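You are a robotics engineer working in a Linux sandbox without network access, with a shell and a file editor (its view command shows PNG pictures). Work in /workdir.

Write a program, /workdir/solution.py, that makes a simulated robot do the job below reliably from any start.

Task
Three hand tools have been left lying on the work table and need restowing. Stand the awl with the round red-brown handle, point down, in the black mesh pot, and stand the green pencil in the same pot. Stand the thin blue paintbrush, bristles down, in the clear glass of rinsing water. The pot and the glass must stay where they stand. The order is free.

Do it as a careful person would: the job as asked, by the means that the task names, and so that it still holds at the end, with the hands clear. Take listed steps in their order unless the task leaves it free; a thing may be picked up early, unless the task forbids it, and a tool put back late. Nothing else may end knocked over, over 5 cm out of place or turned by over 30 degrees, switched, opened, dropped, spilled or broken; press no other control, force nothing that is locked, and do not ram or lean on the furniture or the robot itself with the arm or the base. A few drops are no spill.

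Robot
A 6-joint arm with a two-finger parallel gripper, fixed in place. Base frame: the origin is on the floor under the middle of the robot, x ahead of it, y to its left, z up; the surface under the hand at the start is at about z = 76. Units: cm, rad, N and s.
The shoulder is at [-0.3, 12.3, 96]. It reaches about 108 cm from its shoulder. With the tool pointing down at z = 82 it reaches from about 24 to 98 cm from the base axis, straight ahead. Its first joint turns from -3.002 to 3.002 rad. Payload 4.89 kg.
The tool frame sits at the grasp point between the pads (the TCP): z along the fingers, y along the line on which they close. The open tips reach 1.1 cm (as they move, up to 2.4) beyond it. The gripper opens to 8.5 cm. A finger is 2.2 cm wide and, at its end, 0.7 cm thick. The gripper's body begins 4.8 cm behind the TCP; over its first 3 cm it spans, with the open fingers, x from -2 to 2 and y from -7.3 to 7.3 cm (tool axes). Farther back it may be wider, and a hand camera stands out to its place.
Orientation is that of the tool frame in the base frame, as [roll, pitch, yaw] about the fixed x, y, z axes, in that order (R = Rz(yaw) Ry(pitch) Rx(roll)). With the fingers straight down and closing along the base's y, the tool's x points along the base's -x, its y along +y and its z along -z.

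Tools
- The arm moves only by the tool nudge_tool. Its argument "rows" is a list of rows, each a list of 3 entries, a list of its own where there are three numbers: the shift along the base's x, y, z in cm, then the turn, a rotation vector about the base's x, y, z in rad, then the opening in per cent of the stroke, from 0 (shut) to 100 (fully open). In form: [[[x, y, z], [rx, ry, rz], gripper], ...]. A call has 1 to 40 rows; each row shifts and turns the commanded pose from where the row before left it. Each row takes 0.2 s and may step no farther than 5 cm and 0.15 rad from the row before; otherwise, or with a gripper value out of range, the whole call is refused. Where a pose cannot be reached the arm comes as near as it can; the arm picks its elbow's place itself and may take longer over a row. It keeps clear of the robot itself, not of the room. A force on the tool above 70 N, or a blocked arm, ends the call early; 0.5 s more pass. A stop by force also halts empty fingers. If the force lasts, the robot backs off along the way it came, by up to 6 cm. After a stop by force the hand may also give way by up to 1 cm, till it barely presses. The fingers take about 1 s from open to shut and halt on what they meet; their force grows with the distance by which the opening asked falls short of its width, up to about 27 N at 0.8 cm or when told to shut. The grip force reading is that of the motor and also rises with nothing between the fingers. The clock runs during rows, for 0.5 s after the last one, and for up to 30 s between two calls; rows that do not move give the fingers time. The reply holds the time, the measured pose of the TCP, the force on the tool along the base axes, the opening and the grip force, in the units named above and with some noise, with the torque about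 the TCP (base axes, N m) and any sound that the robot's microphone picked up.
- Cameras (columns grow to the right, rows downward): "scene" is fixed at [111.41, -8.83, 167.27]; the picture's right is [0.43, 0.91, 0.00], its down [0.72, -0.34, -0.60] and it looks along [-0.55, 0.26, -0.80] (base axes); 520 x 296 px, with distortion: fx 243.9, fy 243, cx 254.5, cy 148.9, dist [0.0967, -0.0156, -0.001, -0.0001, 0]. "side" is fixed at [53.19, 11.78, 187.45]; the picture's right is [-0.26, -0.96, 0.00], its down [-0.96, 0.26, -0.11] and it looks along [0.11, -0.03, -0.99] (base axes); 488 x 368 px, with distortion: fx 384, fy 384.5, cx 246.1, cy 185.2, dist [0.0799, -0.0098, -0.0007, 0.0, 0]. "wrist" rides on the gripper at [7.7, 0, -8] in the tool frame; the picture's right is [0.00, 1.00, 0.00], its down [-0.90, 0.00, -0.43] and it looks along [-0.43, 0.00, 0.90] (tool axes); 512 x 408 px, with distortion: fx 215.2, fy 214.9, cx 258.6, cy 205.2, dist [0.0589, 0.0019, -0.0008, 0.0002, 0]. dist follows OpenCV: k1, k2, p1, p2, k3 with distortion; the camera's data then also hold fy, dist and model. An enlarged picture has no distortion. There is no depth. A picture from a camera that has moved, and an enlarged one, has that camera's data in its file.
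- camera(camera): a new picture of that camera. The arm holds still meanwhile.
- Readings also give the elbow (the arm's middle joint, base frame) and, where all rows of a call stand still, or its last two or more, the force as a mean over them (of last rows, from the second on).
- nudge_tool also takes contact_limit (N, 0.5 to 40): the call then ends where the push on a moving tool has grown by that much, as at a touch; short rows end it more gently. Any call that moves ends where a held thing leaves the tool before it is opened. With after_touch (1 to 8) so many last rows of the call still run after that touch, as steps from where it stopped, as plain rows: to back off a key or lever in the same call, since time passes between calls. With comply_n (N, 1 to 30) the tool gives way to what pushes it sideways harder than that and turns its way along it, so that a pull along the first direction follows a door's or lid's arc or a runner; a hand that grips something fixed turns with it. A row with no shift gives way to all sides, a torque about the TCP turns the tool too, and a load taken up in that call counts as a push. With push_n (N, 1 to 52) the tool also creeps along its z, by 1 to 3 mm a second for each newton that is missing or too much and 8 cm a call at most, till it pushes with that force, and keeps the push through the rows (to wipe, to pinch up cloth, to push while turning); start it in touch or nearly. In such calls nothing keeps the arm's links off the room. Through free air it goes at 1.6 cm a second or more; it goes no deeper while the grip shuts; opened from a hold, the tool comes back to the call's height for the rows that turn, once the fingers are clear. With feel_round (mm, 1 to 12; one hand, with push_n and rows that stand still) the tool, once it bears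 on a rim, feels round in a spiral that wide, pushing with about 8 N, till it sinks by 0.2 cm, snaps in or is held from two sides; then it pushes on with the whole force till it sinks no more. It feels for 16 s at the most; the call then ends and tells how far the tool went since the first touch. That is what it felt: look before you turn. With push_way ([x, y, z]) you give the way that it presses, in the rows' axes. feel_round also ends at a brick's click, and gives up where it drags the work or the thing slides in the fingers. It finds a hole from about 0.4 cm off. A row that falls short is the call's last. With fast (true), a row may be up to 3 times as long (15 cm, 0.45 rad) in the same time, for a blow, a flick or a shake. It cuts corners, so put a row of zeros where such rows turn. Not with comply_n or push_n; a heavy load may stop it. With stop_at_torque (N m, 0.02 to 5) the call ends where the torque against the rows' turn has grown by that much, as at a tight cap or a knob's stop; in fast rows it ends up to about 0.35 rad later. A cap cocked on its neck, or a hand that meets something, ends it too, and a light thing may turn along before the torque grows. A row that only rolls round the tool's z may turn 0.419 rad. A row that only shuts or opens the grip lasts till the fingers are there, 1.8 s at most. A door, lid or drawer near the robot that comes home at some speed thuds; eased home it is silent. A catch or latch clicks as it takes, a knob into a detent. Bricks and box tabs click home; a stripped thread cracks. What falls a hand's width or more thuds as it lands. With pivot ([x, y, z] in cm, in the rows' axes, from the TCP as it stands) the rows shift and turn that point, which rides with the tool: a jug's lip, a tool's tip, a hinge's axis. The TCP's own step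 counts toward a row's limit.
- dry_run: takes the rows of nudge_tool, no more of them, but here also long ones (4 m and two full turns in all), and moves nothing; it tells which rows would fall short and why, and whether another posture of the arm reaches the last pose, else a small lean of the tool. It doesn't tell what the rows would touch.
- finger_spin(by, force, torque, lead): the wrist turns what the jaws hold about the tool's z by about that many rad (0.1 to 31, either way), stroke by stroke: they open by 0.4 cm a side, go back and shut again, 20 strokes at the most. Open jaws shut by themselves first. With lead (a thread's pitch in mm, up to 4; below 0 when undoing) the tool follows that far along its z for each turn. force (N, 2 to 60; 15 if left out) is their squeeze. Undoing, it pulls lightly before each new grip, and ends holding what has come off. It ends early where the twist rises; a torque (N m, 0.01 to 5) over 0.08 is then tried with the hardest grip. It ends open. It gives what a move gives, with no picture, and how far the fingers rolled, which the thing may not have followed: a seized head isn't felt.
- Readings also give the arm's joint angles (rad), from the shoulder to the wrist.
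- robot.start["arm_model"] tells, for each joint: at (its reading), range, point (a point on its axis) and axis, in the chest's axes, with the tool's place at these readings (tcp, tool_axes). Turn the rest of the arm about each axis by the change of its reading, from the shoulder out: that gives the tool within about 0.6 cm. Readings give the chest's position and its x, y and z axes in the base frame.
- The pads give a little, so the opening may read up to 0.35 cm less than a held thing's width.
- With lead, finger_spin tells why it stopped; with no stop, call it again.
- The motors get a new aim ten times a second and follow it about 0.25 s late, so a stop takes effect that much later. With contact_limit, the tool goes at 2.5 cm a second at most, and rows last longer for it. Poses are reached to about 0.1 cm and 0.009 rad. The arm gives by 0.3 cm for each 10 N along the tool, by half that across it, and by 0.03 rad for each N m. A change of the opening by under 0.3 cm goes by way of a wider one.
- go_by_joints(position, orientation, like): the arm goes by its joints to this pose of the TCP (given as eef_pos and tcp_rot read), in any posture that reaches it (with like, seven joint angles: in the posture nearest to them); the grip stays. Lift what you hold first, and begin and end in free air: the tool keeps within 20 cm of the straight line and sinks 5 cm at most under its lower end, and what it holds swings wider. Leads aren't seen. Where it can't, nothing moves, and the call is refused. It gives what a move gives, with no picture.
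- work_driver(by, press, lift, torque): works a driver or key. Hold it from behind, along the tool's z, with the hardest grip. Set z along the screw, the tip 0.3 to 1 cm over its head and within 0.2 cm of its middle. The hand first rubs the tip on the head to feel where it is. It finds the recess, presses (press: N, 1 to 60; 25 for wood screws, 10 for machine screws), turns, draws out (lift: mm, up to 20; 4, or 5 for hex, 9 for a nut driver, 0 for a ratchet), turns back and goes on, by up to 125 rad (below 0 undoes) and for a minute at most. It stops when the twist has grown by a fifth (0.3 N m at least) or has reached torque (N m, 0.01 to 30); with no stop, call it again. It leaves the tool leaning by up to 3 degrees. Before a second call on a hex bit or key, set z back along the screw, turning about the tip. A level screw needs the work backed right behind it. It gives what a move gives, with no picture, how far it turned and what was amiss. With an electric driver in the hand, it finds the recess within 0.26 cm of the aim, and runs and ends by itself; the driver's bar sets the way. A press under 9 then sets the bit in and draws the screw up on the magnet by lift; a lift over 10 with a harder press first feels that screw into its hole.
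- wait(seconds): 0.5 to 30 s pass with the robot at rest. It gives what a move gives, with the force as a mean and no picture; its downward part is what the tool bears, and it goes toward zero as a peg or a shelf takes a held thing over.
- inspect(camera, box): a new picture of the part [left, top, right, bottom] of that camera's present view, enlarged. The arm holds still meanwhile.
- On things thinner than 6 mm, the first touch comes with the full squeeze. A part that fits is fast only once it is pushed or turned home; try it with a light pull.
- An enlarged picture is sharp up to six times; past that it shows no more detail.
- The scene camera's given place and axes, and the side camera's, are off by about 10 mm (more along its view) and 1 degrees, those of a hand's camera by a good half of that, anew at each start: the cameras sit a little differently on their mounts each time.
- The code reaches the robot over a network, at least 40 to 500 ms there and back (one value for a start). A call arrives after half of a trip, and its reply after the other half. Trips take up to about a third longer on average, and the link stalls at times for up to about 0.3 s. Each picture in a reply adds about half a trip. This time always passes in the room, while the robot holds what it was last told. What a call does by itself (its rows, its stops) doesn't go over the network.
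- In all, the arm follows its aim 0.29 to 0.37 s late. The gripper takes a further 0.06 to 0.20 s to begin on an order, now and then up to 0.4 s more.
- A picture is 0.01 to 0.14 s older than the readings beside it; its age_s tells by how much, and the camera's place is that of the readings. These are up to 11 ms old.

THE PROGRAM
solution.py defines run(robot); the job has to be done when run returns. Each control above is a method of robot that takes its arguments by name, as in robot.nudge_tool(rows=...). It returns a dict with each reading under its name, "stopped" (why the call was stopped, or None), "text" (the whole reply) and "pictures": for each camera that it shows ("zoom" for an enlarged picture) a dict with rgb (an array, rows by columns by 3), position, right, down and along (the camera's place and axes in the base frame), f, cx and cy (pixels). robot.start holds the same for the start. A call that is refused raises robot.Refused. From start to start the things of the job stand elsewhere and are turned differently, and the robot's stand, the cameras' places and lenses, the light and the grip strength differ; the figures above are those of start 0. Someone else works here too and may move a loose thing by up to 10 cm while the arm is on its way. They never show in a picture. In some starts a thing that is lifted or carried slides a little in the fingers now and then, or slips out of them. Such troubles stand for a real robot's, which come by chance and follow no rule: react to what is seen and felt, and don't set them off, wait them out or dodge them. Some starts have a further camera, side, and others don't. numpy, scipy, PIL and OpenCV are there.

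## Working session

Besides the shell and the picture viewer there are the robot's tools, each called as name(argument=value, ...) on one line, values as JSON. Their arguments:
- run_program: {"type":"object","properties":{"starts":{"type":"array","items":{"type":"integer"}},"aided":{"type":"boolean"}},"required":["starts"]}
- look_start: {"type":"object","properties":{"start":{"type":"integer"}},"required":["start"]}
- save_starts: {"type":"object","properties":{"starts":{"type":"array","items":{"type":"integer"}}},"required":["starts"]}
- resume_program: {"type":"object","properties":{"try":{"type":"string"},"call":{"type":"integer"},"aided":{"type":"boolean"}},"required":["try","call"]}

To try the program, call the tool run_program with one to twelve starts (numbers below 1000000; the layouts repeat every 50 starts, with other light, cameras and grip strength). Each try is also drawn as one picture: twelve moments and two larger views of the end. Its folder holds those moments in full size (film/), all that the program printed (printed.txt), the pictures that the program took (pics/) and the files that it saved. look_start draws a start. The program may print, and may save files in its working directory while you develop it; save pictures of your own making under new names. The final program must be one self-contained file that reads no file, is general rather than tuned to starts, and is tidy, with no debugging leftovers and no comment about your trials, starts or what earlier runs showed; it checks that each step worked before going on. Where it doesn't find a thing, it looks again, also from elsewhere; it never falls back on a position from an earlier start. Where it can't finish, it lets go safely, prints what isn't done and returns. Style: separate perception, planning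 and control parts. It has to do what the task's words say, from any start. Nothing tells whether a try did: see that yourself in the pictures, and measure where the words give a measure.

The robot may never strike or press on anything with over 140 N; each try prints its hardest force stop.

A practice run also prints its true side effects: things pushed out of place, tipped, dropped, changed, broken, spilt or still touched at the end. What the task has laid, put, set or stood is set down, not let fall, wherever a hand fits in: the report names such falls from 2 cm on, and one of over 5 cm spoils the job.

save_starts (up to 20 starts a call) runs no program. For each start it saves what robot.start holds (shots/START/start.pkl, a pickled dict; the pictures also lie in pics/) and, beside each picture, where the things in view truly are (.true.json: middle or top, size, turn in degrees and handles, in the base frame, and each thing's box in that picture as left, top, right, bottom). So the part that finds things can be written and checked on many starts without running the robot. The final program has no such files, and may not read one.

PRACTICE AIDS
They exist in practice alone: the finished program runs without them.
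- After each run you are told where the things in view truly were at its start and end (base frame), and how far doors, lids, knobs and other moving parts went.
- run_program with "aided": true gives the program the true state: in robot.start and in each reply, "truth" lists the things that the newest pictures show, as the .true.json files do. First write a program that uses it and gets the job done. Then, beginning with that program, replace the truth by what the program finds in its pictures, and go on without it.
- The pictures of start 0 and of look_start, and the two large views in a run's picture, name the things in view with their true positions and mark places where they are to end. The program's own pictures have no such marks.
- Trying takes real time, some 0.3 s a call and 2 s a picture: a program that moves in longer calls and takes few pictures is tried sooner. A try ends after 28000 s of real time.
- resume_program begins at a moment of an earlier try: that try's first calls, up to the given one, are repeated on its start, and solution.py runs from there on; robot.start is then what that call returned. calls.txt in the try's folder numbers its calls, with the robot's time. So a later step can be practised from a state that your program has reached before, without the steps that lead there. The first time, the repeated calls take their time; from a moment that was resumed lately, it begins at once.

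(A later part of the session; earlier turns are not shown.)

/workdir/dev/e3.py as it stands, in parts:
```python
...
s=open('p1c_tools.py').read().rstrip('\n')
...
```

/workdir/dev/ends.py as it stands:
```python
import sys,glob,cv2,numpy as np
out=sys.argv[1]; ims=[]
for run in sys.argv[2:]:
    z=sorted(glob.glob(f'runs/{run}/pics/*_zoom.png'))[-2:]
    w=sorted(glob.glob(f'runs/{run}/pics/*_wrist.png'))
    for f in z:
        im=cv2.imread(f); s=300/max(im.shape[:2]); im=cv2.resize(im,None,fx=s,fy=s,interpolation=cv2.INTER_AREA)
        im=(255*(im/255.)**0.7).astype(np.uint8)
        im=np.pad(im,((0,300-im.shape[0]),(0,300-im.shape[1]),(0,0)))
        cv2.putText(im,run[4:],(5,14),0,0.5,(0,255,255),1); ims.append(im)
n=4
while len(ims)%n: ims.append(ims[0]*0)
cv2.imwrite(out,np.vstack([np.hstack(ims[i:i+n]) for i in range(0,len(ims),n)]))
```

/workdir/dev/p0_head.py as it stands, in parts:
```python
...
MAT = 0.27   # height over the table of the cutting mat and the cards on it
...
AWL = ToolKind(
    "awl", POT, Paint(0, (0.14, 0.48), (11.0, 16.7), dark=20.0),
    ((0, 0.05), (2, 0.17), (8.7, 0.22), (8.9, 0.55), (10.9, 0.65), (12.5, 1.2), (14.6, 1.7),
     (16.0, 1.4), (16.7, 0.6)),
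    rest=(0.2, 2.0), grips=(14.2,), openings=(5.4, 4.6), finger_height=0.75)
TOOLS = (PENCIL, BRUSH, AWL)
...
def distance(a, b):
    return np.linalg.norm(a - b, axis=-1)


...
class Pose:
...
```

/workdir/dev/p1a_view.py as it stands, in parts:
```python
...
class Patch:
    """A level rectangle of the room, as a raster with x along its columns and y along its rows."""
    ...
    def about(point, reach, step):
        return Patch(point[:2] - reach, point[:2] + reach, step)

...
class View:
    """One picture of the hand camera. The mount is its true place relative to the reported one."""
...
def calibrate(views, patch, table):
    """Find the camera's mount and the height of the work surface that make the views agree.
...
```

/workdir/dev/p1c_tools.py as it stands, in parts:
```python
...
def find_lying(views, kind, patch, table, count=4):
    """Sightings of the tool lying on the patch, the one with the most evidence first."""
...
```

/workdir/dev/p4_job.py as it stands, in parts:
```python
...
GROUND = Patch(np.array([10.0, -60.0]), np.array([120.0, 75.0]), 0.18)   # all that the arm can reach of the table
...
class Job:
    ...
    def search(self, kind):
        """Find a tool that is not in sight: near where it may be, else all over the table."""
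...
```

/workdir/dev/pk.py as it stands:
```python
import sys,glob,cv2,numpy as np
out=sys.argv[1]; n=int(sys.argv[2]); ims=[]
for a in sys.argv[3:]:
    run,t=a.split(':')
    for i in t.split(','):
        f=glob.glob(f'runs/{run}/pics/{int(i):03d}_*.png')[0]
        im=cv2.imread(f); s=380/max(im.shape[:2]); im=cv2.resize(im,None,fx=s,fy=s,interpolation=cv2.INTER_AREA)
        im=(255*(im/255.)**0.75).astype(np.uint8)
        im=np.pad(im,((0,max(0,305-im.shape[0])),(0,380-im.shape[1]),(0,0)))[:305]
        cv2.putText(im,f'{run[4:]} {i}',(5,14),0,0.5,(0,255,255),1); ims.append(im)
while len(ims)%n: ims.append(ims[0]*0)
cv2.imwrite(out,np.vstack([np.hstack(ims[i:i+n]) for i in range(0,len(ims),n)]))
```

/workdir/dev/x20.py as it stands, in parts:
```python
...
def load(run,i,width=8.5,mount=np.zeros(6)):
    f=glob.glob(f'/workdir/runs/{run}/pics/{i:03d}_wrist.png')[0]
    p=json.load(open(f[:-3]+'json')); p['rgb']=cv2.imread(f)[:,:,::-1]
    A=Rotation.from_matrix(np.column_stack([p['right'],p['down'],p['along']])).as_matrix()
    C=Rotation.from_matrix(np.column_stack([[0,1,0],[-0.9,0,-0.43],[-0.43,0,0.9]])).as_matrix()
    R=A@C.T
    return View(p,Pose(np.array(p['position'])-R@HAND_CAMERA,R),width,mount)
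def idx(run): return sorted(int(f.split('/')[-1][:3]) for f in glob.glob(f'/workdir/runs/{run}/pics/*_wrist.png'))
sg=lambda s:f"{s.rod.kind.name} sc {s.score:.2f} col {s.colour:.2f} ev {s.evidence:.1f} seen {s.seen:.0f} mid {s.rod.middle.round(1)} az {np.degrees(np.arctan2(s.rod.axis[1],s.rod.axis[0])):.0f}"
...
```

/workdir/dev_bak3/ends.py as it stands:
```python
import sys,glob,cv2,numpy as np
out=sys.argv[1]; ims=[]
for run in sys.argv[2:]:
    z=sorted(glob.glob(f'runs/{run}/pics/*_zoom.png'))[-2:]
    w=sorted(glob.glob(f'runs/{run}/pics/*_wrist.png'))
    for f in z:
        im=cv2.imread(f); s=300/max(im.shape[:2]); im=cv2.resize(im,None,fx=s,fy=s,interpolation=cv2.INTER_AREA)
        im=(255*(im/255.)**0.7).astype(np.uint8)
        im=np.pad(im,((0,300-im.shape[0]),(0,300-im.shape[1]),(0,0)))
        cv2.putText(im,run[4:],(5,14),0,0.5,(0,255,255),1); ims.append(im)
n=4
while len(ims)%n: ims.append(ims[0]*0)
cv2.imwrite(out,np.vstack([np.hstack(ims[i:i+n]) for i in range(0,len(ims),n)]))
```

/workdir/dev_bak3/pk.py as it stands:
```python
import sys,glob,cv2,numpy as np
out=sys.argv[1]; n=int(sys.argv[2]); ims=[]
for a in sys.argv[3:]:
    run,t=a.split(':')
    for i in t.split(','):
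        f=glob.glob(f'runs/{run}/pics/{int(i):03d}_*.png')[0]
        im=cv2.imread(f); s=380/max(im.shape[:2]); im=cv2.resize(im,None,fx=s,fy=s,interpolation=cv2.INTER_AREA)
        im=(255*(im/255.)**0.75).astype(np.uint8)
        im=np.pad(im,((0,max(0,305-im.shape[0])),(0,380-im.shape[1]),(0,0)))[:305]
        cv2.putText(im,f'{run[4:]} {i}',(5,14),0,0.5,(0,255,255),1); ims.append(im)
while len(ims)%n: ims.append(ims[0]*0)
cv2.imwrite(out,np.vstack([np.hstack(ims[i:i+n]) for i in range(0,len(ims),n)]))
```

```bash
cd /workdir; cat > dev/x22.py <<'E'
import sys,os,re,pickle
sys.path.insert(0,'/workdir/dev')
from x20 import *
K={k.name:k for k in TOOLS}
def old(S):
    p=[s for s in sorted(S,key=lambda s:-s.score) if s.is_plain]; return p[0] if p else None
def new(S): return S[0] if S and S[0].is_plain else None
n=d=0; low={}
for run in sorted(os.listdir('runs')):
    if run[:3] not in ('015','016','017','018','019') or not os.path.exists(f'runs/{run}/mount.pkl'): continue
    L=pickle.load(open(f'runs/{run}/log.pkl','rb')); mount,T=pickle.load(open(f'runs/{run}/mount.pkl','rb'))
    def view(i):
        tag,r,st=L[i]
        return View(r['pictures']['wrist'],Pose(np.array(st['eef_pos'],float),Rotation.from_euler('xyz',st['tcp_rot']).as_matrix()),st['width'],mount)
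    pics=[]
    for line in open(f'runs/{run}/trace.txt'):
        m=re.search(r'PICTURE (\d+) (.*)',line)
        if m: pics.append((int(m[1]),m[2]))
        m=re.search(r"find_lying \['(\w+) score \S+ mid \[([^\]]*)\]",line)
        if m and pics and 'survey' not in pics[-1][1]:
            kind=K[m[1]]; mid=np.array(m[2].split(),float); hov='hover_over' in pics[-1][1]
            V=[view(i) for i,_ in pics[-1 if hov else -2:]]
            S=find_lying(V,kind,Patch.about(mid,22 if hov else 28,.15),T,2 if hov else 4)
            a,b=old(S),new(S); n+=1
            if hov and b: low.setdefault(kind.name,[]).append(round(b.score,2))
            if (a is None)!=(b is None) or (a and distance(a.rod.tip,b.rod.tip)>0.15):
                d+=1; print(run,pics[-1],'old',a and sg(a),'| new',b and sg(b),flush=True)
print(n,'looks',d,'differ'); print({k:sorted(v)[:6] for k,v in low.items()})
run='020_start20'; R={r[0]:r for r in pickle.load(open('dev/x21.pkl','rb'))}
views=[load(run,i,8.5,R[run][1]) for i in idx(run)[1:9]]
print('start 20 survey now:',sg(new(find_lying(views,AWL,GROUND,R[run][2]))))
for run,_,_,_,out in R.values():
    for k,S in out.items():
        a=[s for s in S if s[0]>0.17 and s[1]>0.3][0]; b=max(S,key=lambda s:s[2])
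        if a is not b and (distance(a[4],b[4])>0.15 or a[5]@b[5]<0): print(run,k,a[:5],b[:5])
E
OMP_NUM_THREADS=1 timeout 570 python dev/x22.py
```

```text
017_start60 (31, 'pick_up hover_over') old paintbrush sc 0.47 col 1.00 ev 11.8 seen 20 mid [54.4 20.1 76.4] az -64 | new paintbrush sc 0.47 col 0.99 ev 11.9 seen 20 mid [54.3 20.2 76.4] az -64
019_start113 (50, 'pick_up hover_over') old paintbrush sc 0.48 col 1.03 ev 12.0 seen 19 mid [68.6  7.  76.5] az -27 | new paintbrush sc 0.48 col 1.01 ev 12.1 seen 20 mid [68.3  7.1 76.5] az -27
019_start115 (22, 'pick_up hover_over') old paintbrush sc 0.48 col 1.00 ev 12.6 seen 21 mid [55.4 26.5 76.5] az -58 | new paintbrush sc 0.48 col 0.99 ev 12.7 seen 21 mid [55.3 26.6 76.5] az -58
019_start115 (27, 'pick_up hover_over') old paintbrush sc 0.48 col 1.01 ev 12.4 seen 20 mid [55.4 25.  76.5] az -60 | new paintbrush sc 0.48 col 1.00 ev 12.6 seen 21 mid [55.2 25.2 76.5] az -60
162 looks 4 differ
{'pencil': [np.float64(0.46), np.float64(0.46), np.float64(0.48), np.float64(0.48), np.float64(0.49), np.float64(0.49)], 'paintbrush': [np.float64(0.39), np.float64(0.43), np.float64(0.44), np.float64(0.44), np.float64(0.44), np.float64(0.45)], 'awl': [np.float64(0.27), np.float64(0.31), np.float64(0.32), np.float64(0.33), np.float64(0.33), np.float64(0.33)]}
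start 20 survey now: awl sc 0.18 col 0.66 ev 11.1 seen 57 mid [90.7 31.7 77.1] az 120
020_start20 awl (np.float64(0.20591989226368362), np.float64(0.6226011309130434), np.float64(4.3802218787979115), np.float64(17.096484899520874), array([77.04033167, 62.46108799, 77.14150483])) (np.float64(0.1819890356375156), np.float64(0.6567498989403244), np.float64(11.085407845943811), np.float64(56.73750391602516), array([90.68603298, 31.66080833, 77.14205567]))Traceback (most recent call last):
  File "/workdir/dev/x22.py", line 34, in <module>
    a=[s for s in S if s[0]>0.17 and s[1]>0.3][0]; b=max(S,key=lambda s:s[2])
      ~~~~~~~~~~~~~~~~~~~~~~~~~~~~~~~~~~~~~~~~^^^
IndexError: list index out of range
```

```bash
cd /workdir; python - <<'E'
import pickle,numpy as np
n=0
for run,_,_,_,out in pickle.load(open('dev/x21.pkl','rb')):
    for k,S in out.items():
        n+=1
        P=[s for s in S if s[0]>0.17 and s[1]>0.3]; a=P[0] if P else None
        b=max(S,key=lambda s:s[2]); ok=b[0]>0.17 and b[1]>0.3
        f=lambda s:None if s is None else (np.round(s[:4],2).tolist(),s[4].round(1).tolist())
        if a is None or not ok or np.linalg.norm(a[4]-b[4])>0.15 or a[5]@b[5]<0: print(run,k,'old',f(a),'new',f(b),ok)
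print(n)
E
awk 'length>120' solution.py | wc -l; grep -c "truth\|pickle\|open(" solution.py
```

```text
020_start20 awl old ([0.21, 0.62, 4.38, 17.1], [77.0, 62.5, 77.1]) new ([0.18, 0.66, 11.09, 56.74], [90.7, 31.7, 77.1]) True
016_start16 pencil old None new ([0.06, 0.0, 1.38, 19.13], [32.3, 34.8, 76.4]) False
168
0
0
```

run_program(starts=[30,31,32,33,34,35,36,37,38,39], aided=false)

```text
start 30: the program ran to its end; ended at 351 s after 172 calls; force stops 0; side effects: none; picture: runs/021_start30/film.png
truly, at the start (base frame, cm): awl middle [94.4, 28.1, 77.1], turned -60.0 degrees; tool pot middle [49.1, 22.7, 80.9], turned 98.0 degrees; art brush middle [74.2, -8.3, 76.5], turned 64.0 degrees; rinsing glass middle [87.8, -17.9, 80.6], turned 61.0 degrees; pencil middle [61.7, -0.8, 76.4], turned -30.0 degrees
truly, at the end (base frame, cm): awl middle [49.7, 23.7, 83.4], turned -161.0 degrees; tool pot middle [49.0, 22.7, 80.9], turned 98.0 degrees; art brush middle [88.7, -14.3, 86.2], turned -106.0 degrees; rinsing glass middle [87.8, -17.9, 80.6], turned 61.0 degrees; pencil middle [50.6, 22.0, 83.6], turned 1.0 degrees; curved needle middle [84.7, 14.1, 76.3], turned 129.0 degrees
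Done: the pencil in the mesh pot
Done: the paintbrush in the glass
Done: the awl in the mesh pot

start 31: the program ran to its end; ended at 389 s after 190 calls; force stops 0; side effects: none; picture: runs/021_start31/film.png
truly, at the start (base frame, cm): awl middle [87.3, 28.1, 77.1], turned -60.0 degrees; tool pot middle [31.5, 35.4, 80.9], turned 146.0 degrees; art brush middle [72.3, -0.1, 76.5], turned 11.0 degrees; rinsing glass middle [87.1, -26.6, 80.6], turned -162.0 degrees; pencil middle [51.4, 3.8, 76.4], turned -19.0 degrees; blank board middle [45.6, 55.5, 76.1], turned 47.0 degrees
truly, at the end (base frame, cm): awl middle [31.7, 36.4, 83.4], turned -78.0 degrees; tool pot middle [31.5, 35.4, 80.9], turned 146.0 degrees; art brush middle [89.1, -23.4, 86.2], turned -123.0 degrees; rinsing glass middle [87.1, -26.6, 80.6], turned -162.0 degrees; pencil middle [29.8, 36.2, 83.7], turned 121.0 degrees
Setback: the paintbrush is not between the fingers
Done: the pencil in the mesh pot
Done: the paintbrush in the glass
Done: the awl in the mesh pot

start 32: the program ran to its end; ended at 491 s after 259 calls; force stops 0; side effects: none; picture: runs/021_start32/film.png
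truly, at the start (base frame, cm): awl middle [87.3, 28.1, 77.1], turned -60.0 degrees; tool pot middle [53.7, 21.9, 80.9], turned -24.0 degrees; art brush middle [62.3, -10.1, 76.5], turned -59.0 degrees; rinsing glass middle [81.9, -28.7, 80.6], turned -57.0 degrees; pencil middle [82.9, 0.0, 76.4], turned 116.0 degrees; yellow thread middle [79.2, 22.2, 76.3]; red thread middle [82.6, 19.0, 76.3]; red thread tail middle [83.4, 16.8, 76.3]; yellow thread tail middle [82.3, 22.0, 76.2]
truly, at the end (base frame, cm): awl middle [53.0, 22.7, 83.4], turned -54.0 degrees; tool pot middle [53.7, 22.0, 80.9], turned -24.0 degrees; art brush middle [83.7, -25.4, 86.2], turned -120.0 degrees; rinsing glass middle [81.9, -28.7, 80.6], turned -57.0 degrees; pencil middle [54.2, 20.4, 83.5], turned 81.0 degrees
Setback: the pencil is not between the fingers
Setback: a move did not arrive (stopped in row 10: the held thing left the tool; the commanded pose is now the measured one)
The pencil has left the fingers
Setback: a move did not arrive (stopped in row 4: the held thing left the tool; the commanded pose is now the measured one)
The pencil has left the fingers
Done: the pencil in the mesh pot
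Done: the paintbrush in the glass
Done: the awl in the mesh pot

start 33: the program ran to its end; ended at 308 s after 171 calls; force stops 0; side effects: none; picture: runs/021_start33/film.png
truly, at the start (base frame, cm): awl middle [90.9, 24.5, 77.1], turned -60.0 degrees; tool pot middle [59.7, 2.6, 80.9], turned 43.0 degrees; art brush middle [85.9, -5.0, 76.5], turned 128.0 degrees; rinsing glass middle [89.5, -26.8, 80.6], turned 160.0 degrees; pencil middle [74.4, -15.8, 76.4], turned -57.0 degrees
truly, at the end (base frame, cm): awl middle [60.7, 3.2, 83.4], turned -121.0 degrees; tool pot middle [59.8, 2.6, 80.9], turned 43.0 degrees; art brush middle [92.7, -24.8, 86.1], turned -148.0 degrees; rinsing glass middle [89.5, -26.8, 80.6], turned 160.0 degrees; pencil middle [59.7, 4.3, 83.6], turned -111.0 degrees
Done: the pencil in the mesh pot
Done: the paintbrush in the glass
Done: the awl in the mesh pot

start 34: the program ran to its end; ended at 818 s after 371 calls; force stops 0; side effects: none; picture: runs/021_start34/film.png
truly, at the start (base frame, cm): awl middle [90.9, 24.5, 77.1], turned -60.0 degrees; tool pot middle [36.0, 32.2, 80.9], turned -16.0 degrees; art brush middle [81.3, 4.3, 76.5], turned 132.0 degrees; rinsing glass middle [79.8, -15.7, 80.6], turned 118.0 degrees; pencil middle [66.0, -14.1, 76.4], turned 135.0 degrees
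truly, at the end (base frame, cm): awl middle [36.7, 31.6, 83.4], turned 135.0 degrees; tool pot middle [35.9, 32.2, 80.9], turned -16.0 degrees; art brush middle [83.5, -14.8, 86.1], turned -165.0 degrees; rinsing glass middle [79.8, -15.7, 80.6], turned 118.0 degrees; pencil middle [34.5, 33.2, 83.6], turned 128.0 degrees
Setback: the paintbrush is not between the fingers
Setback: a move did not arrive (stopped in row 16: the held thing left the tool; the commanded pose is now the measured one)
The awl has left the fingers
Setback: the awl was not found
Setback: the awl was not found
Setback: the awl was not found
Done: the pencil in the mesh pot
Done: the paintbrush in the glass
Done: the awl in the mesh pot

start 35: the program ran to its end; ended at 354 s after 189 calls; force stops 0; side effects: none; picture: runs/021_start35/film.png
truly, at the start (base frame, cm): awl middle [83.8, 31.6, 77.1], turned -60.0 degrees; tool pot middle [36.5, 27.2, 80.9], turned -43.0 degrees; art brush middle [56.2, 27.4, 76.5], turned 141.0 degrees; rinsing glass middle [84.7, -16.1, 80.6], turned 112.0 degrees; pencil middle [63.5, 8.6, 76.4], turned 117.0 degrees
truly, at the end (base frame, cm): awl middle [36.7, 28.1, 83.4], turned -94.0 degrees; tool pot middle [36.5, 27.1, 80.9], turned -43.0 degrees; art brush middle [86.5, -12.8, 86.1], turned -119.0 degrees; rinsing glass middle [84.7, -16.1, 80.6], turned 112.0 degrees; pencil middle [35.4, 28.5, 83.6], turned -82.0 degrees
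Setback: the pencil is no longer held
The pencil has left the fingers
Setback: the paintbrush is not between the fingers
Done: the pencil in the mesh pot
Done: the paintbrush in the glass
Done: the awl in the mesh pot

start 36: the program ran to its end; ended at 303 s after 172 calls; force stops 0; side effects: none; picture: runs/021_start36/film.png
truly, at the start (base frame, cm): awl middle [94.4, 28.1, 77.1], turned -60.0 degrees; tool pot middle [55.7, 18.3, 80.9], turned 171.0 degrees; art brush middle [70.5, 18.9, 76.5], turned -34.0 degrees; rinsing glass middle [85.0, 2.6, 80.6], turned -72.0 degrees; pencil middle [67.2, 0.4, 76.4], turned 85.0 degrees
truly, at the end (base frame, cm): awl middle [55.4, 19.1, 83.3], turned -69.0 degrees; tool pot middle [55.8, 18.2, 80.9], turned 171.0 degrees; art brush middle [85.1, 6.3, 86.1], turned -91.0 degrees; rinsing glass middle [85.0, 2.6, 80.6], turned -72.0 degrees; pencil middle [54.0, 19.0, 83.7], turned 123.0 degrees; curved needle middle [84.7, 14.1, 76.3], turned 129.0 degrees; red thread tail middle [90.5, 16.8, 76.3]; curved needle middle [90.5, 17.3, 76.3], turned 51.0 degrees; red thread middle [89.7, 19.0, 76.3]; yellow thread middle [86.3, 22.2, 76.3]; yellow thread tail middle [89.4, 22.0, 76.2]; steel pick middle [96.8, 29.8, 76.4], turned -73.0 degrees
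Done: the pencil in the mesh pot
Done: the paintbrush in the glass
Done: the awl in the mesh pot

start 37: the program ran to its end; ended at 300 s after 172 calls; force stops 0; side effects: none; picture: runs/021_start37/film.png
truly, at the start (base frame, cm): awl middle [83.8, 24.5, 77.1], turned -60.0 degrees; tool pot middle [38.2, 24.0, 80.9], turned -93.0 degrees; art brush middle [60.8, 9.8, 76.5], turned -4.0 degrees; rinsing glass middle [71.0, -16.7, 80.6], turned 123.0 degrees; pencil middle [63.2, -12.1, 76.4], turned -138.0 degrees; blank board middle [42.1, 52.0, 76.1], turned 47.0 degrees; thread roll middle [65.7, 54.8, 78.3], turned -33.0 degrees; blank board middle [35.4, 59.4, 76.1], turned 42.0 degrees
truly, at the end (base frame, cm): awl middle [37.7, 24.8, 83.4], turned -62.0 degrees; tool pot middle [38.2, 24.0, 80.9], turned -94.0 degrees; art brush middle [74.7, -17.0, 86.1], turned 175.0 degrees; rinsing glass middle [71.0, -16.7, 80.6], turned 123.0 degrees; pencil middle [38.8, 22.4, 83.7], turned -42.0 degrees; red thread tail middle [79.9, 13.2, 76.3]; red thread middle [79.1, 15.4, 76.3]
Done: the pencil in the mesh pot
Done: the paintbrush in the glass
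Done: the awl in the mesh pot

start 38: the program ran to its end; ended at 300 s after 167 calls; force stops 0; side effects: none; picture: runs/021_start38/film.png
truly, at the start (base frame, cm): awl middle [87.3, 28.0, 77.1], turned -60.0 degrees; tool pot middle [51.2, 8.5, 80.9], turned -10.0 degrees; art brush middle [63.7, 3.6, 76.5], turned -127.0 degrees; rinsing glass middle [84.7, -4.5, 80.6], turned 130.0 degrees; pencil middle [70.1, -14.9, 76.4], turned -54.0 degrees
truly, at the end (base frame, cm): awl middle [51.1, 9.5, 83.4], turned -80.0 degrees; tool pot middle [51.2, 8.6, 80.9], turned -10.0 degrees; art brush middle [86.6, -1.3, 86.1], turned -119.0 degrees; rinsing glass middle [84.7, -4.5, 80.6], turned 130.0 degrees; pencil middle [49.4, 9.5, 83.7], turned 116.0 degrees; red thread tail middle [83.4, 16.8, 76.3]; red thread middle [82.6, 18.9, 76.3]; yellow thread tail middle [82.3, 22.0, 76.2]; yellow thread middle [79.2, 22.2, 76.3]; steel pick middle [89.8, 29.8, 76.4], turned -73.0 degrees; craft mat middle [97.1, 26.1, 76.1], turned -45.0 degrees; stitched sample middle [110.2, 11.5, 76.5], turned -118.0 degrees; practice board middle [97.1, 35.9, 76.3], turned -120.0 degrees
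Setback: a move did not arrive (stopped in row 7: the held thing left the tool; the commanded pose is now the measured one)
The pencil has left the fingers
Done: the pencil in the mesh pot
Done: the paintbrush in the glass
Done: the awl in the mesh pot

start 39: the program ran to its end; ended at 389 s after 220 calls; force stops 0; side effects: none; picture: runs/021_start39/film.png
truly, at the start (base frame, cm): awl middle [94.4, 28.0, 77.1], turned -60.0 degrees; tool pot middle [56.6, 30.6, 80.9], turned -166.0 degrees; art brush middle [53.5, 17.5, 76.5], turned -50.0 degrees; rinsing glass middle [98.6, -12.7, 80.6], turned 62.0 degrees; pencil middle [70.2, -2.9, 76.4], turned 107.0 degrees; blank board middle [52.7, 55.5, 76.1], turned 47.0 degrees
truly, at the end (base frame, cm): awl middle [56.4, 31.6, 83.3], turned -76.0 degrees; tool pot middle [56.6, 30.7, 80.9], turned -166.0 degrees; art brush middle [99.8, -9.1, 86.1], turned -112.0 degrees; rinsing glass middle [98.6, -12.7, 80.6], turned 62.0 degrees; pencil middle [56.1, 29.2, 83.5], turned 92.0 degrees; red thread tail middle [90.5, 16.8, 76.3]; red thread middle [89.7, 18.9, 76.3]; yellow thread middle [86.3, 22.2, 76.3]; stitched sample middle [117.2, 11.5, 76.5], turned -118.0 degrees
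Setback: a move did not arrive (stopped in row 8: the held thing left the tool; the commanded pose is now the measured one)
The pencil has left the fingers
Setback: a move did not arrive (stopped in row 7: the held thing left the tool; the commanded pose is now the measured one)
The pencil has left the fingers
Done: the pencil in the mesh pot
Done: the paintbrush in the glass
Done: the awl in the mesh pot
```

```bash
cd /workdir; python dev/ends.py dev/m1.png 021_start3{0,1,2,3,4,5,6,7,8,9}; ls runs/021_start34/pics | grep png | tr '\n' ' ' | sed 's/_wrist.png//g; s/_zoom.png/z/g'
```

```text
000_scene.png 000_side.png 000 004 007 011 015 018 022 026 030 034 038 039z 044 048 049z 056 063 070 076 088 092 095 096z 102 109 116 119 124 131 137 143 154 158 161 162z 167 173 186 189 194 197 200 201z 205 208 211 212z 216 219 223 226 229 232 235 239 242 245 249 252 256 259 263 264z 267 270 273 274z 278 281 284 287 290 294 297 300 303 306 311 314 317 318z 321 324 328 329z 332 335 338 342 345 348 351 354 357 362 367 373 379 389 392 395 396z 400 403 406 407z 410 413 416 418z 
```

View /workdir/dev/m1.png

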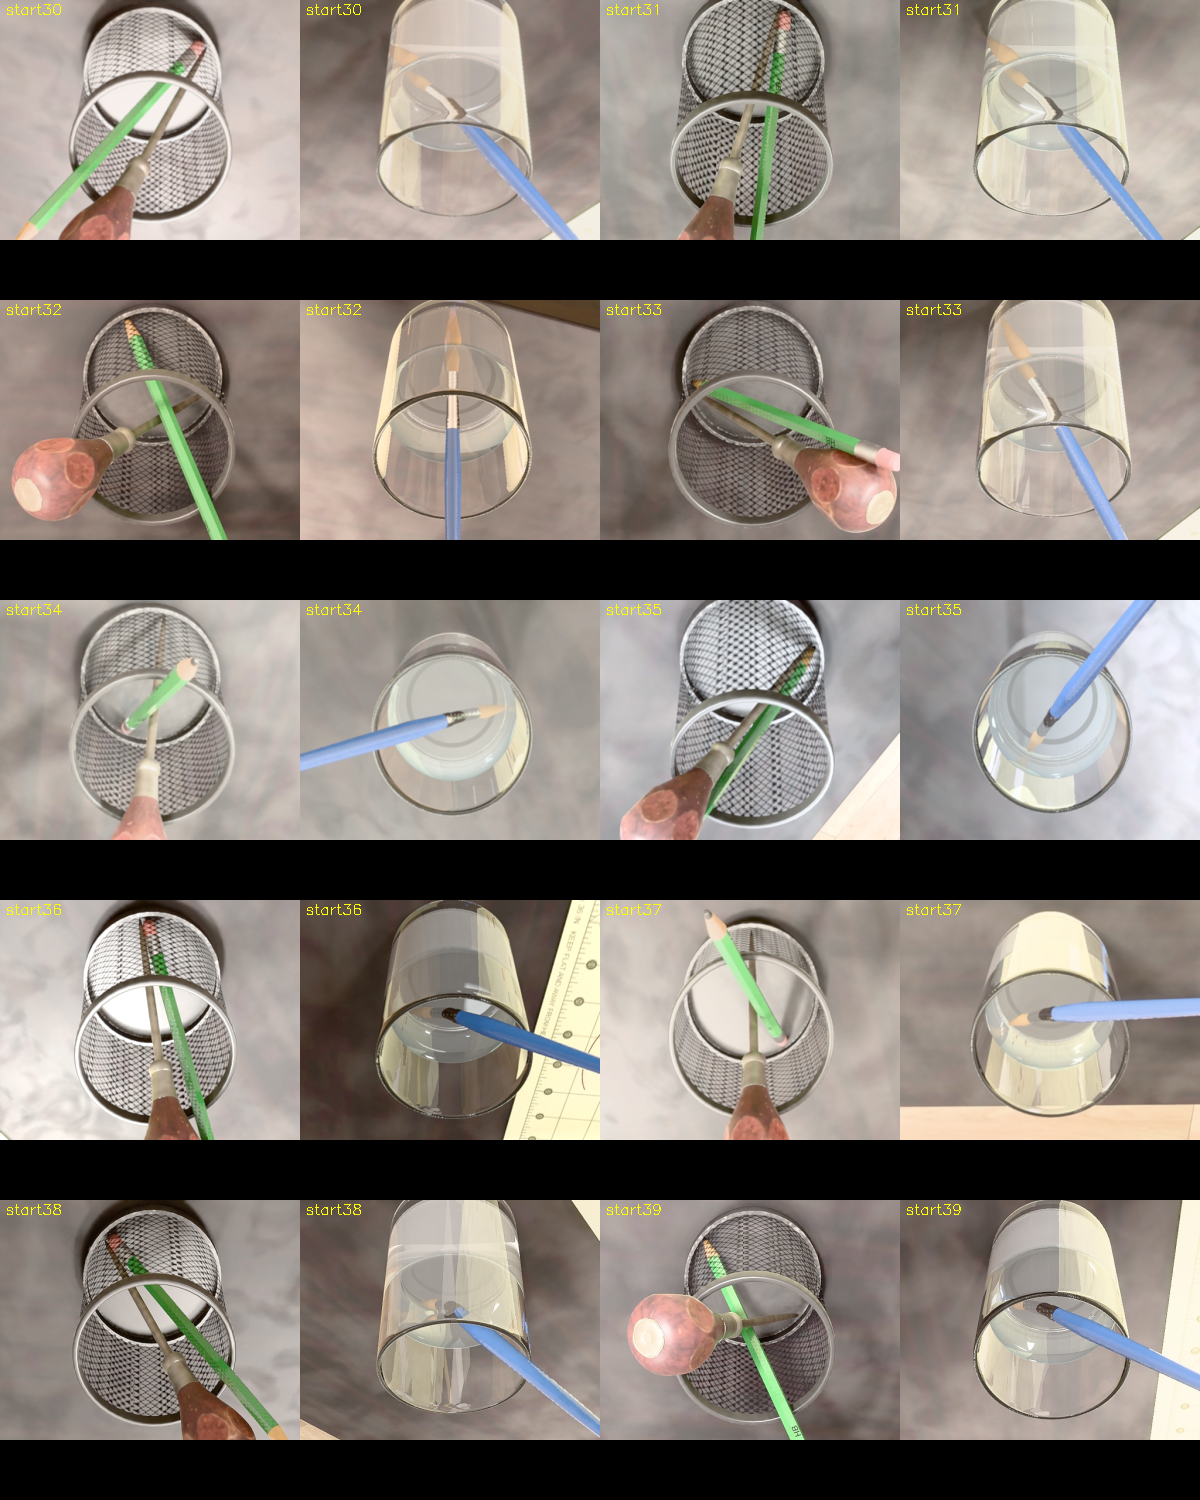

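View /workdir/runs/021_start34/film.png

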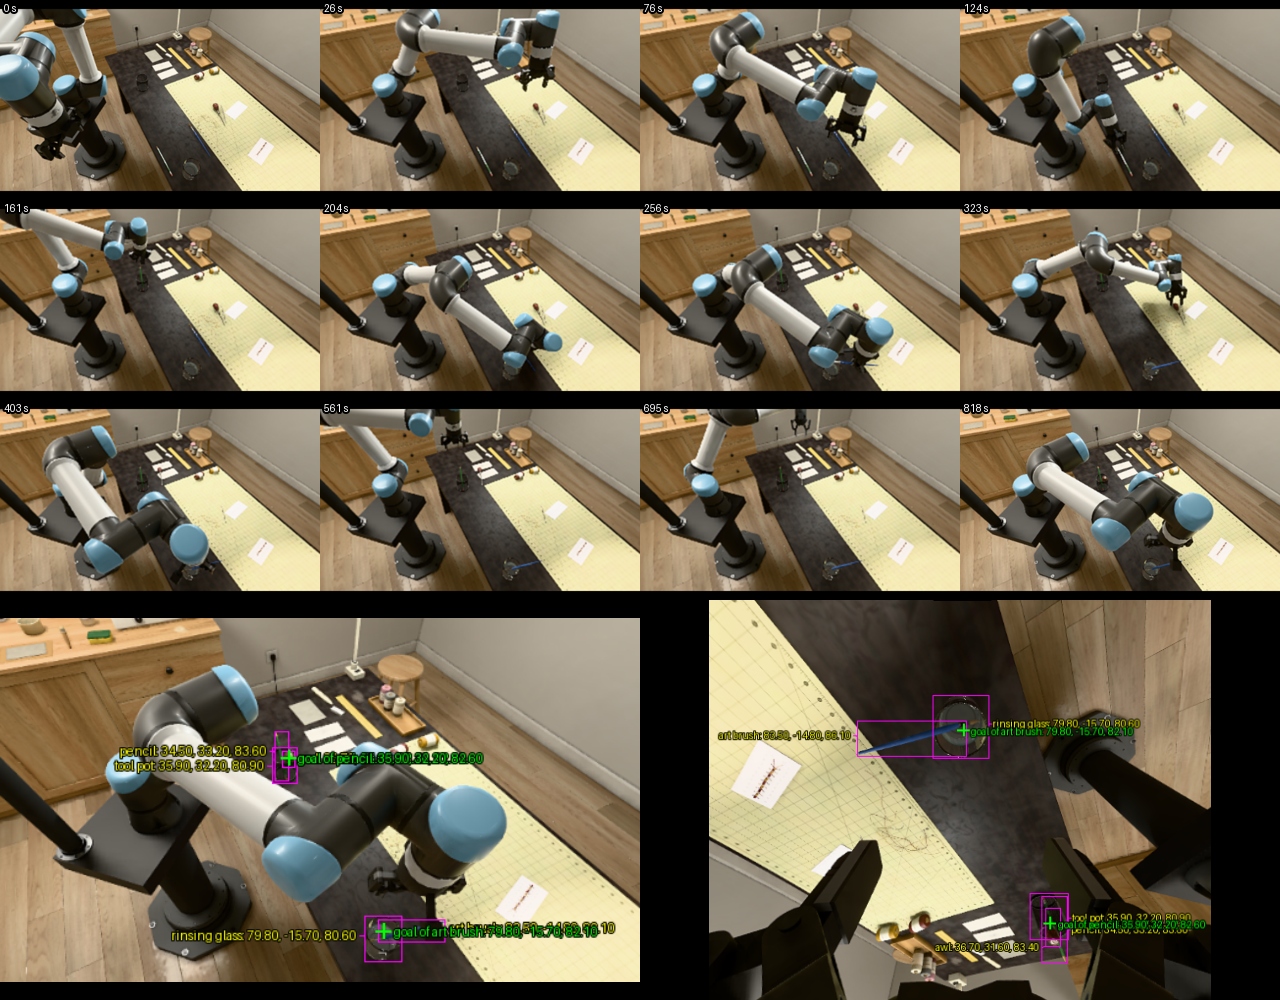

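```bash
cd /workdir; python dev/pk.py dev/m1.png 4 021_start34:186,189,242,245,249,252,303,306,354,357,362,367; cat > dev/x23.py <<'E'
import sys,pickle
sys.path.insert(0,'/workdir/dev')
from x20 import *
run='021_start34'
views=[load(run,i) for i in idx(run)[1:9]]
mount,surf,ag=calibrate(views,GROUND,76+MAT); T=surf-MAT; print(mount.round(3),T,ag)
pickle.dump((mount,T),open('dev/m34.pkl','wb'))
P=Patch.about(np.array([48,55,76.]),28,.15)
for name,I in (('lead',(186,189)),('survey2',(216,219,223,226,229,232,235,239)),('l',(242,245)),('l',(249,252)),('survey3',(278,281,284,287,290,294,297,300)),('l',(303,306)),('survey4',(332,335,338,342,345,348,351,354)),('hover',(362,))):
    V=[load(run,i,8.5 if name!='hover' else 5.4,mount) for i in I]
    print(name,I)
    for s in find_lying(V,AWL,P,T)[:2]: print('   ',sg(s))
E
OMP_NUM_THREADS=1 python dev/x23.py
```

```text
[-0.002  0.342  0.393 -0.005  0.009  0.008] 76.06936089474085 889
lead (186, 189)
    awl sc 0.09 col 0.34 ev 3.3 seen 34 mid [44.6 47.  77.2] az 113
    awl sc 0.02 col 0.44 ev 0.8 seen 33 mid [76.4 57.7 77.2] az -134
survey2 (216, 219, 223, 226, 229, 232, 235, 239)
    awl sc 0.12 col 0.49 ev 4.6 seen 34 mid [44.6 47.  77.2] az 112
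    awl sc 0.05 col 0.57 ev 2.1 seen 37 mid [74.4 58.6 77.2] az -115
l (242, 245)
    awl sc 0.15 col 0.53 ev 5.7 seen 34 mid [44.5 47.2 77.2] az 113
    awl sc 0.17 col 0.49 ev 2.5 seen 11 mid [77.8 53.6 77.2] az -174
l (249, 252)
    awl sc -0.04 col 0.30 ev -1.5 seen 32 mid [73.6 48.3 77.2] az 114
    awl sc -0.05 col 0.20 ev -2.0 seen 34 mid [72.7 62.6 77.2] az -68
survey3 (278, 281, 284, 287, 290, 294, 297, 300)
    awl sc 0.15 col 0.61 ev 14.9 seen 95 mid [44.5 47.2 77.2] az 113
    awl sc -0.01 col 0.71 ev -0.6 seen 67 mid [77.4 54.  77.2] az -170
l (303, 306)
    awl sc 0.08 col 0.42 ev 2.9 seen 34 mid [44.7 46.9 77.2] az 113
    awl sc 0.03 col 0.00 ev 0.5 seen 17 mid [76.2 58.7 77.2] az -127
survey4 (332, 335, 338, 342, 345, 348, 351, 354)
    awl sc 0.13 col 0.54 ev 7.3 seen 50 mid [44.9 47.3 77.2] az 116
    awl sc -0.01 col 0.55 ev -0.3 seen 47 mid [66.9 56.7 77.2] az -39
hover (362,)
    awl sc 0.26 col 0.72 ev 5.5 seen 17 mid [44.9 47.2 77.2] az 116
    awl sc 0.18 col 0.68 ev 2.9 seen 12 mid [77.2 49.7 77.2] az 149
```

View /workdir/dev/m1.png

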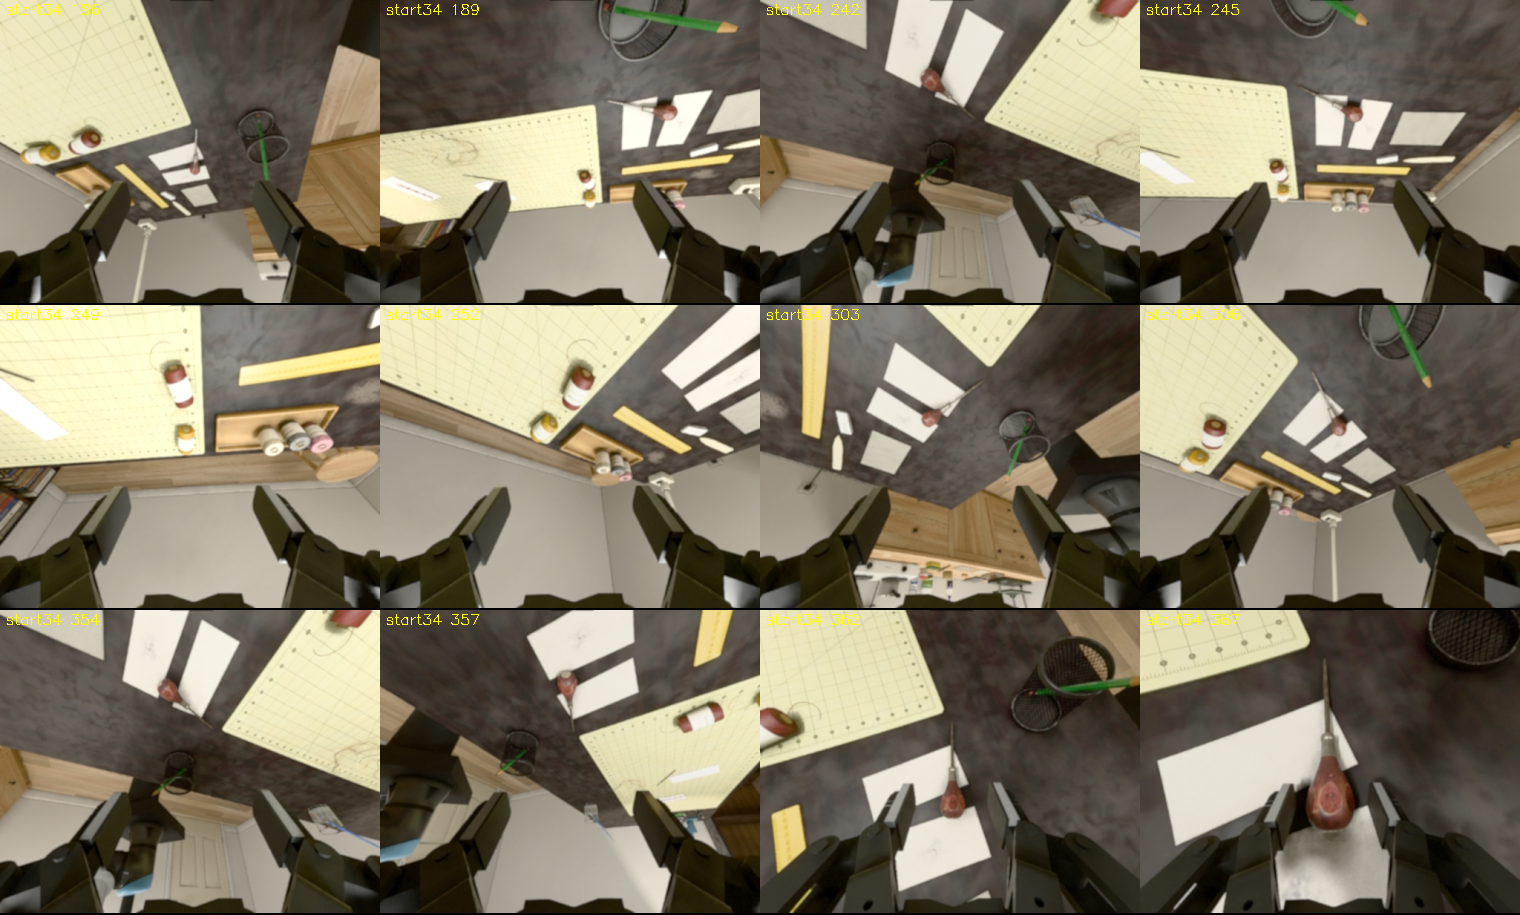

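```bash
cd /workdir; grep -n "def side_view" -A32 dev/p2_plan.py; grep -n "def survey" -A22 dev/p2_plan.py; grep -n "def route" -A40 dev/p2_plan.py; grep -n "def clearance\|def gap\|def obstacles\|def is_clear\|CLUTTER\|CRUISE" dev/p2_plan.py; cat dev/t_inject.py
```

```text
263:    def side_view(self, target, reach, q_now, held, taken):
264-        """A viewpoint for the target that is apart from those taken, and shows no standing tool end-on."""
265-        bearing = np.arctan2(target[1] - self.arm.base[1], target[0] - self.arm.base[0])
266-        options = []
267-        for twist, lean in product(np.linspace(-2.8, 2.8, 9), (-0.35, -0.15, -0.55, -0.8)):
268-            pose = self.viewpoint(target, reach, bearing + np.pi + twist, lean)
269-            if self.free_room(pose, STROKE, held) > 3:
270-                camera = pose.apply(HAND_CAMERA)
271-                alike = sum(max(0.0, 0.5 - distance(camera, other.apply(HAND_CAMERA)) / reach) for other in taken)
272-                end_on = sum(ramp(abs(unit(camera - rod.middle) @ rod.axis), 0.85, 0.97)
273-                             for rod in self.world.standing.values())
274-                options.append((2 * abs(lean + 0.35) + 6 * alike + end_on + self.strain(pose, q_now), pose))
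275-        return cheapest(options, "there is no viewpoint within reach")
276-
277-    # ---- picking up
278-
279-    def grasp_pose(self, rod, station, tilt, roll, opening):
280-        """The hand leans along the lying tool, camera on the tip's side, pads low about it."""
281-        kind = rod.kind
282-        ahead = unit(level(-rod.axis))
283-        rot = turn(ahead * roll) @ hand_axes(np.arctan2(ahead[1], ahead[0]), tilt)
284-        x, _, z = rot.T
285-        grip = rod.at(station)
286-        lowest = self.world.table + kind.finger_height + abs(np.sin(roll)) * (opening / 2 + 0.7)
287-        depth = max(grip[2] - lowest, 0.2) / np.cos(roll)
288-        bite = min(depth / max(np.tan(tilt), 1e-3), 2 * PAD_HALF_WIDTH) - depth * np.tan(tilt)
289-        corner = grip - ahead * bite / 2 - depth * (turn(ahead * roll) @ UP)
290-        return Pose(corner + PAD_HALF_WIDTH * x - finger_reach(2 * kind.radius(station)) * z, rot)
291-
292-    def grasp(self, lying, q_now):
293-        """The best way to pick up a lying tool."""
294-        kind = lying.kind
295-        rods = (lying, lying.reversed()) if kind.either_end else (lying,)
249:    def survey(self, q_now, held, tour):
250-        """Viewpoints over the ground that the arm can reach; each tour has others."""
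251-        poses = []
252-        for bearing, out, twist, lean in ((-22, 70, -30, 14), (-16, 86, 60, 0), (3, 80, 120, 14), (22, 80, 30, -8),
253-                                          (44, 62, -40, 8), (46, 46, -120, 16), (20, 50, -60, -6), (0, 58, 30, 18)):
254-            bearing = np.radians(bearing + (0, -14, 14)[tour % 3])
255-            target = level(self.arm.base) + out * heading(bearing) + self.world.table * UP
256-            pose = self.viewpoint(target, 45, bearing + np.pi + (-1) ** tour * np.radians(twist), np.radians(lean))
257-            nearer = (pose.shifted(-pull * heading(bearing)) for pull in range(0, 30, 3))
258-            poses += [p for p in nearer
259-                      if min(self.free_room(p.shifted(up * UP), STROKE, held) for up in (0, 3)) > 2][:1]
260-        first = min(range(len(poses)), key=lambda i: np.abs(self.arm.joints(poses[i]) - q_now)[:3].sum())
261-        return poses[first:] + poses[:first]
262-
263-    def side_view(self, target, reach, q_now, held, taken):
264-        """A viewpoint for the target that is apart from those taken, and shows no standing tool end-on."""
265-        bearing = np.arctan2(target[1] - self.arm.base[1], target[0] - self.arm.base[0])
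266-        options = []
267-        for twist, lean in product(np.linspace(-2.8, 2.8, 9), (-0.35, -0.15, -0.55, -0.8)):
268-            pose = self.viewpoint(target, reach, bearing + np.pi + twist, lean)
269-            if self.free_room(pose, STROKE, held) > 3:
270-                camera = pose.apply(HAND_CAMERA)
271-                alike = sum(max(0.0, 0.5 - distance(camera, other.apply(HAND_CAMERA)) / reach) for other in taken)
208:    def route(self, start, q_start, goal, width, held):
209-        """Poses from start to goal, arched as high as is needed to clear everything."""
210-        q_goal = self.arm.joints(goal)
211-        if q_goal is None:
212-            raise Setback("the goal of a move is out of reach")
213-        count = int(max(distance(goal.pos, start.pos) / 3, np.abs(q_goal - q_start).max() / 0.1)) + 1
214-        shares = np.linspace(0, 1, count + 1)[1:]
215-        axes = [self.arm.axes(q_start + (q_goal - q_start) * t) for t in shares]
216-        ends = ((start, self.free_room(start, width, held, q_start)), (goal, self.free_room(goal, width, held)))
217-        inward = unit(level(self.arm.base - (start.pos + goal.pos) / 2))
218-        arches = sorted(product((0, 3, 6, 10, 15, 21), (0, 5, 11, 18, -9)), key=lambda arch: arch[0] + 2 * abs(arch[1]))
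219-
220-        def is_clear(pose, growth):
221-            """The room that is asked for grows with the distance from a tight start or goal."""
222-            wanted = min(room - 0.1 + growth * distance(pose.pos, end.pos) for end, room in ends)
223-            return self.free_room(pose, width, held) >= min(wanted, 2.5)
224-
225-        for growth, (rise, pull) in product((0.2, 0.0), arches):
226-            arch = rise * UP + pull * inward
227-            poses = [Pose(start.pos + (goal.pos - start.pos) * t + arch * min(1, 4 * t, 4 - 4 * t), rot)
228-                     for t, rot in zip(shares, axes)]
229-            if all(is_clear(pose, growth) for pose in poses):
230-                rolls = [q_start[5]] + [self.arm.joints(pose)[5] for pose in poses]
231-                if np.abs(np.diff(rolls)).max() < 1:
232-                    return poses[:-1] + [goal]
233-        raise Setback("there is no clear way for a move")
234-
235-    def way_up(self, pose, width, held):
236-        """Poses straight up, as far as the arm reaches, till the hand and its load are over the rims."""
237-        rise = CRUISE + 1 - self.load_height(pose, width, held)
238-        poses = (pose.shifted(height * UP) for height in np.arange(2, rise + 2, 2))
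239-        return list(takewhile(lambda up: self.arm.joints(up) is not None, poses))
240-
241-    # ---- looking
242-
243-    @staticmethod
244-    def viewpoint(target, reach, azimuth, lean):
245-        """The hand pose that shows the target over the fingers, from so far off and off plumb."""
246-        rot = hand_axes(azimuth, lean)
247-        return Pose(target - rot @ (HAND_CAMERA + reach * np.array([-0.15, 0, 0.99])), rot)
248-
5:CRUISE = 12.0   # height over the table at which things are carried
152:    def gap(self, spheres, ignore=None):
164:    def clearance(self, pose, width, q=None, ignore=None):
176:        poses = [pose.shifted(height * UP) for height in np.linspace(0, CRUISE, 6)]
180:    def gap_to_lying(self, spheres, ignore=None):
192:        return min(self.clearance(pose, width, q), round_load, self.load_height(pose, width, held) - CRUISE + 3.5)
220:        def is_clear(pose, growth):
237:        rise = CRUISE + 1 - self.load_height(pose, width, held)
309:            too_low = CRUISE - distance(hover.pos, pose.pos)
322:        def is_clear(pose):
330:            poses += [grasp.pose.shifted(height * UP + shift) for height in np.linspace(6, CRUISE, 3)]


import pickle as _pickle, sys as _sys, time as _time
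_run = run
def run(robot):
    log = []; out = open('trace.txt', 'w')
    def pr(*a): print(f"[{state['t']:6.1f}]", *a, file=out, flush=True)
    state = {'t': 0.0, 'reading': robot.start}
    rs = np.random.RandomState(int(_time.time()) % 100000)
    plans = {k.name: [(('line_up', rs.uniform(0.75, 1.15)) if rs.rand() < 0.5 else ('stand_up', rs.uniform(0.1, 0.6))) for _ in range(2)] for k in TOOLS}
    class Proxy:
        Refused = robot.Refused; start = robot.start
        def __getattr__(self, name):
            def call(**kw):
                who = []; f = _sys._getframe(1)
                while f: who.append(f.f_code.co_name); f = f.f_back
                who = [w for w in who if w in Job.__dict__ and w not in ('attempt', 'run', 'stow', 'look_from', 'look_round')]
                r = None
                if name == 'nudge_tool' and job.held is not None and plans[job.held.kind.name]:
                    phase, frac = plans[job.held.kind.name][0]
                    if who[:2] == ['travel', phase]:
                        plans[job.held.kind.name].pop(0); rows = kw['rows'][:max(1, int(round(frac * len(kw['rows']))))]
                        z = [0, 0, 0]; w = (job.hand.width + 1.5) / 8.5 * 100
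                        r0 = robot.nudge_tool(rows=rows); robot.nudge_tool(rows=[[z, z, w]]); robot.wait(seconds=1.0); r = dict(robot.nudge_tool(rows=[[z, z, 0]]), stopped='INJECTED')
                        robot.wait(seconds=2.0); T = {t['name'].split()[-1]: t for t in robot.camera(camera='scene')['truth']}
                        t = T.get(job.held.kind.name.replace('paint', '')); foot = job.world.vessels[job.held.kind.vessel]
                        pr('>>> INJECT', job.held.kind.name, phase, round(frac, 2), 'slant', round(np.degrees(np.arccos(job.held.moved(job.hand.pose).axis[2]))), t and ((np.array(t['centre']) - foot).round(1), t['foot_top_z']))
                if r is None: r = getattr(robot, name)(**kw)
                if 'would fall short' in r: pr('    DRY', who[:2], r['text'][:200])
                if 'eef_pos' in r:
                    state['reading'] = r; state['t'] = r['time']
                    pr(name, who[:2], len(kw.get('rows', [])), r['eef_pos'], 'w', r['width'], 'f', r['contact_force'], (r['stopped'] or '')[:60], r.get('sound', ''))
                if r.get('pictures'):
                    log.append((who[-1] + ' ' + who[0] + (' zoom' if name == 'inspect' else ''), r, state['reading'])); pr('PICTURE', len(log) - 1, log[-1][0])
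                    for t in r.get('truth', []):
                        if job.held is not None and t['name'].split()[-1] in job.held.kind.name: pr('    TRUTH held', t['name'], t['centre'], 'believed', job.held.moved(job.hand.pose).middle.round(2))
                        if t['name'] in ('tool pot', 'rinsing glass') and t['centre'] != state.get(t['name']): pr('    TRUTH', t['name'], t['centre']); state[t['name']] = t['centre']
                return r
            return call
    g = globals()
    def wrap(name, show):
        f = g[name]
        def h(*a, **k):
            t = _time.process_time(); r = f(*a, **k); pr('   ', name, show(r, *a), f'cpu {_time.process_time() - t:.2f}'); return r
        g[name] = h
    sg = lambda s: f"{s.rod.kind.name} score {s.score:.2f}/{s.colour:.2f} mid {s.rod.middle.round(1)} axis {s.rod.axis.round(2)}"
    wrap('find_lying', lambda r, *a: [sg(s) for s in r[:2]])
    wrap('find_standing', lambda r, *a: f'ev {r.evidence:.1f} ' + sg(r))
    wrap('find_askew', lambda r, *a: r and f'ev {r.evidence:.1f} ' + sg(r))
    wrap('fit_held', lambda r, v, h: sg(r) + f" tip moved {(r.rod.tip - h.tip).round(2)}")
    wrap('find_rims', lambda r, *a: [(round(s, 2), m.round(2).tolist()) for s, m in r[:3]])
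    wrap('rim_is_real', lambda r, *a: r)
    wrap('mesh_texture', lambda r, *a: round(r, 3))
    wrap('rim_in_view', lambda r, *a: round(float(r), 2))
    wrap('calibrate', lambda r, *a: (r[0].round(3), round(r[1], 2), r[2]))
    import builtins
    g['print'] = lambda *a, **k: builtins.print(*a, **k) if k else (pr('>>>', *a), builtins.print(*a) if 'NOT DONE' in str(a[0]) else None)
    job = Job(Proxy())
    try:
        job.run()
    finally:
        _pickle.dump(log, open('log.pkl', 'wb')); _pickle.dump((job.eyes.mount, job.world.table), open('mount.pkl', 'wb'))
```

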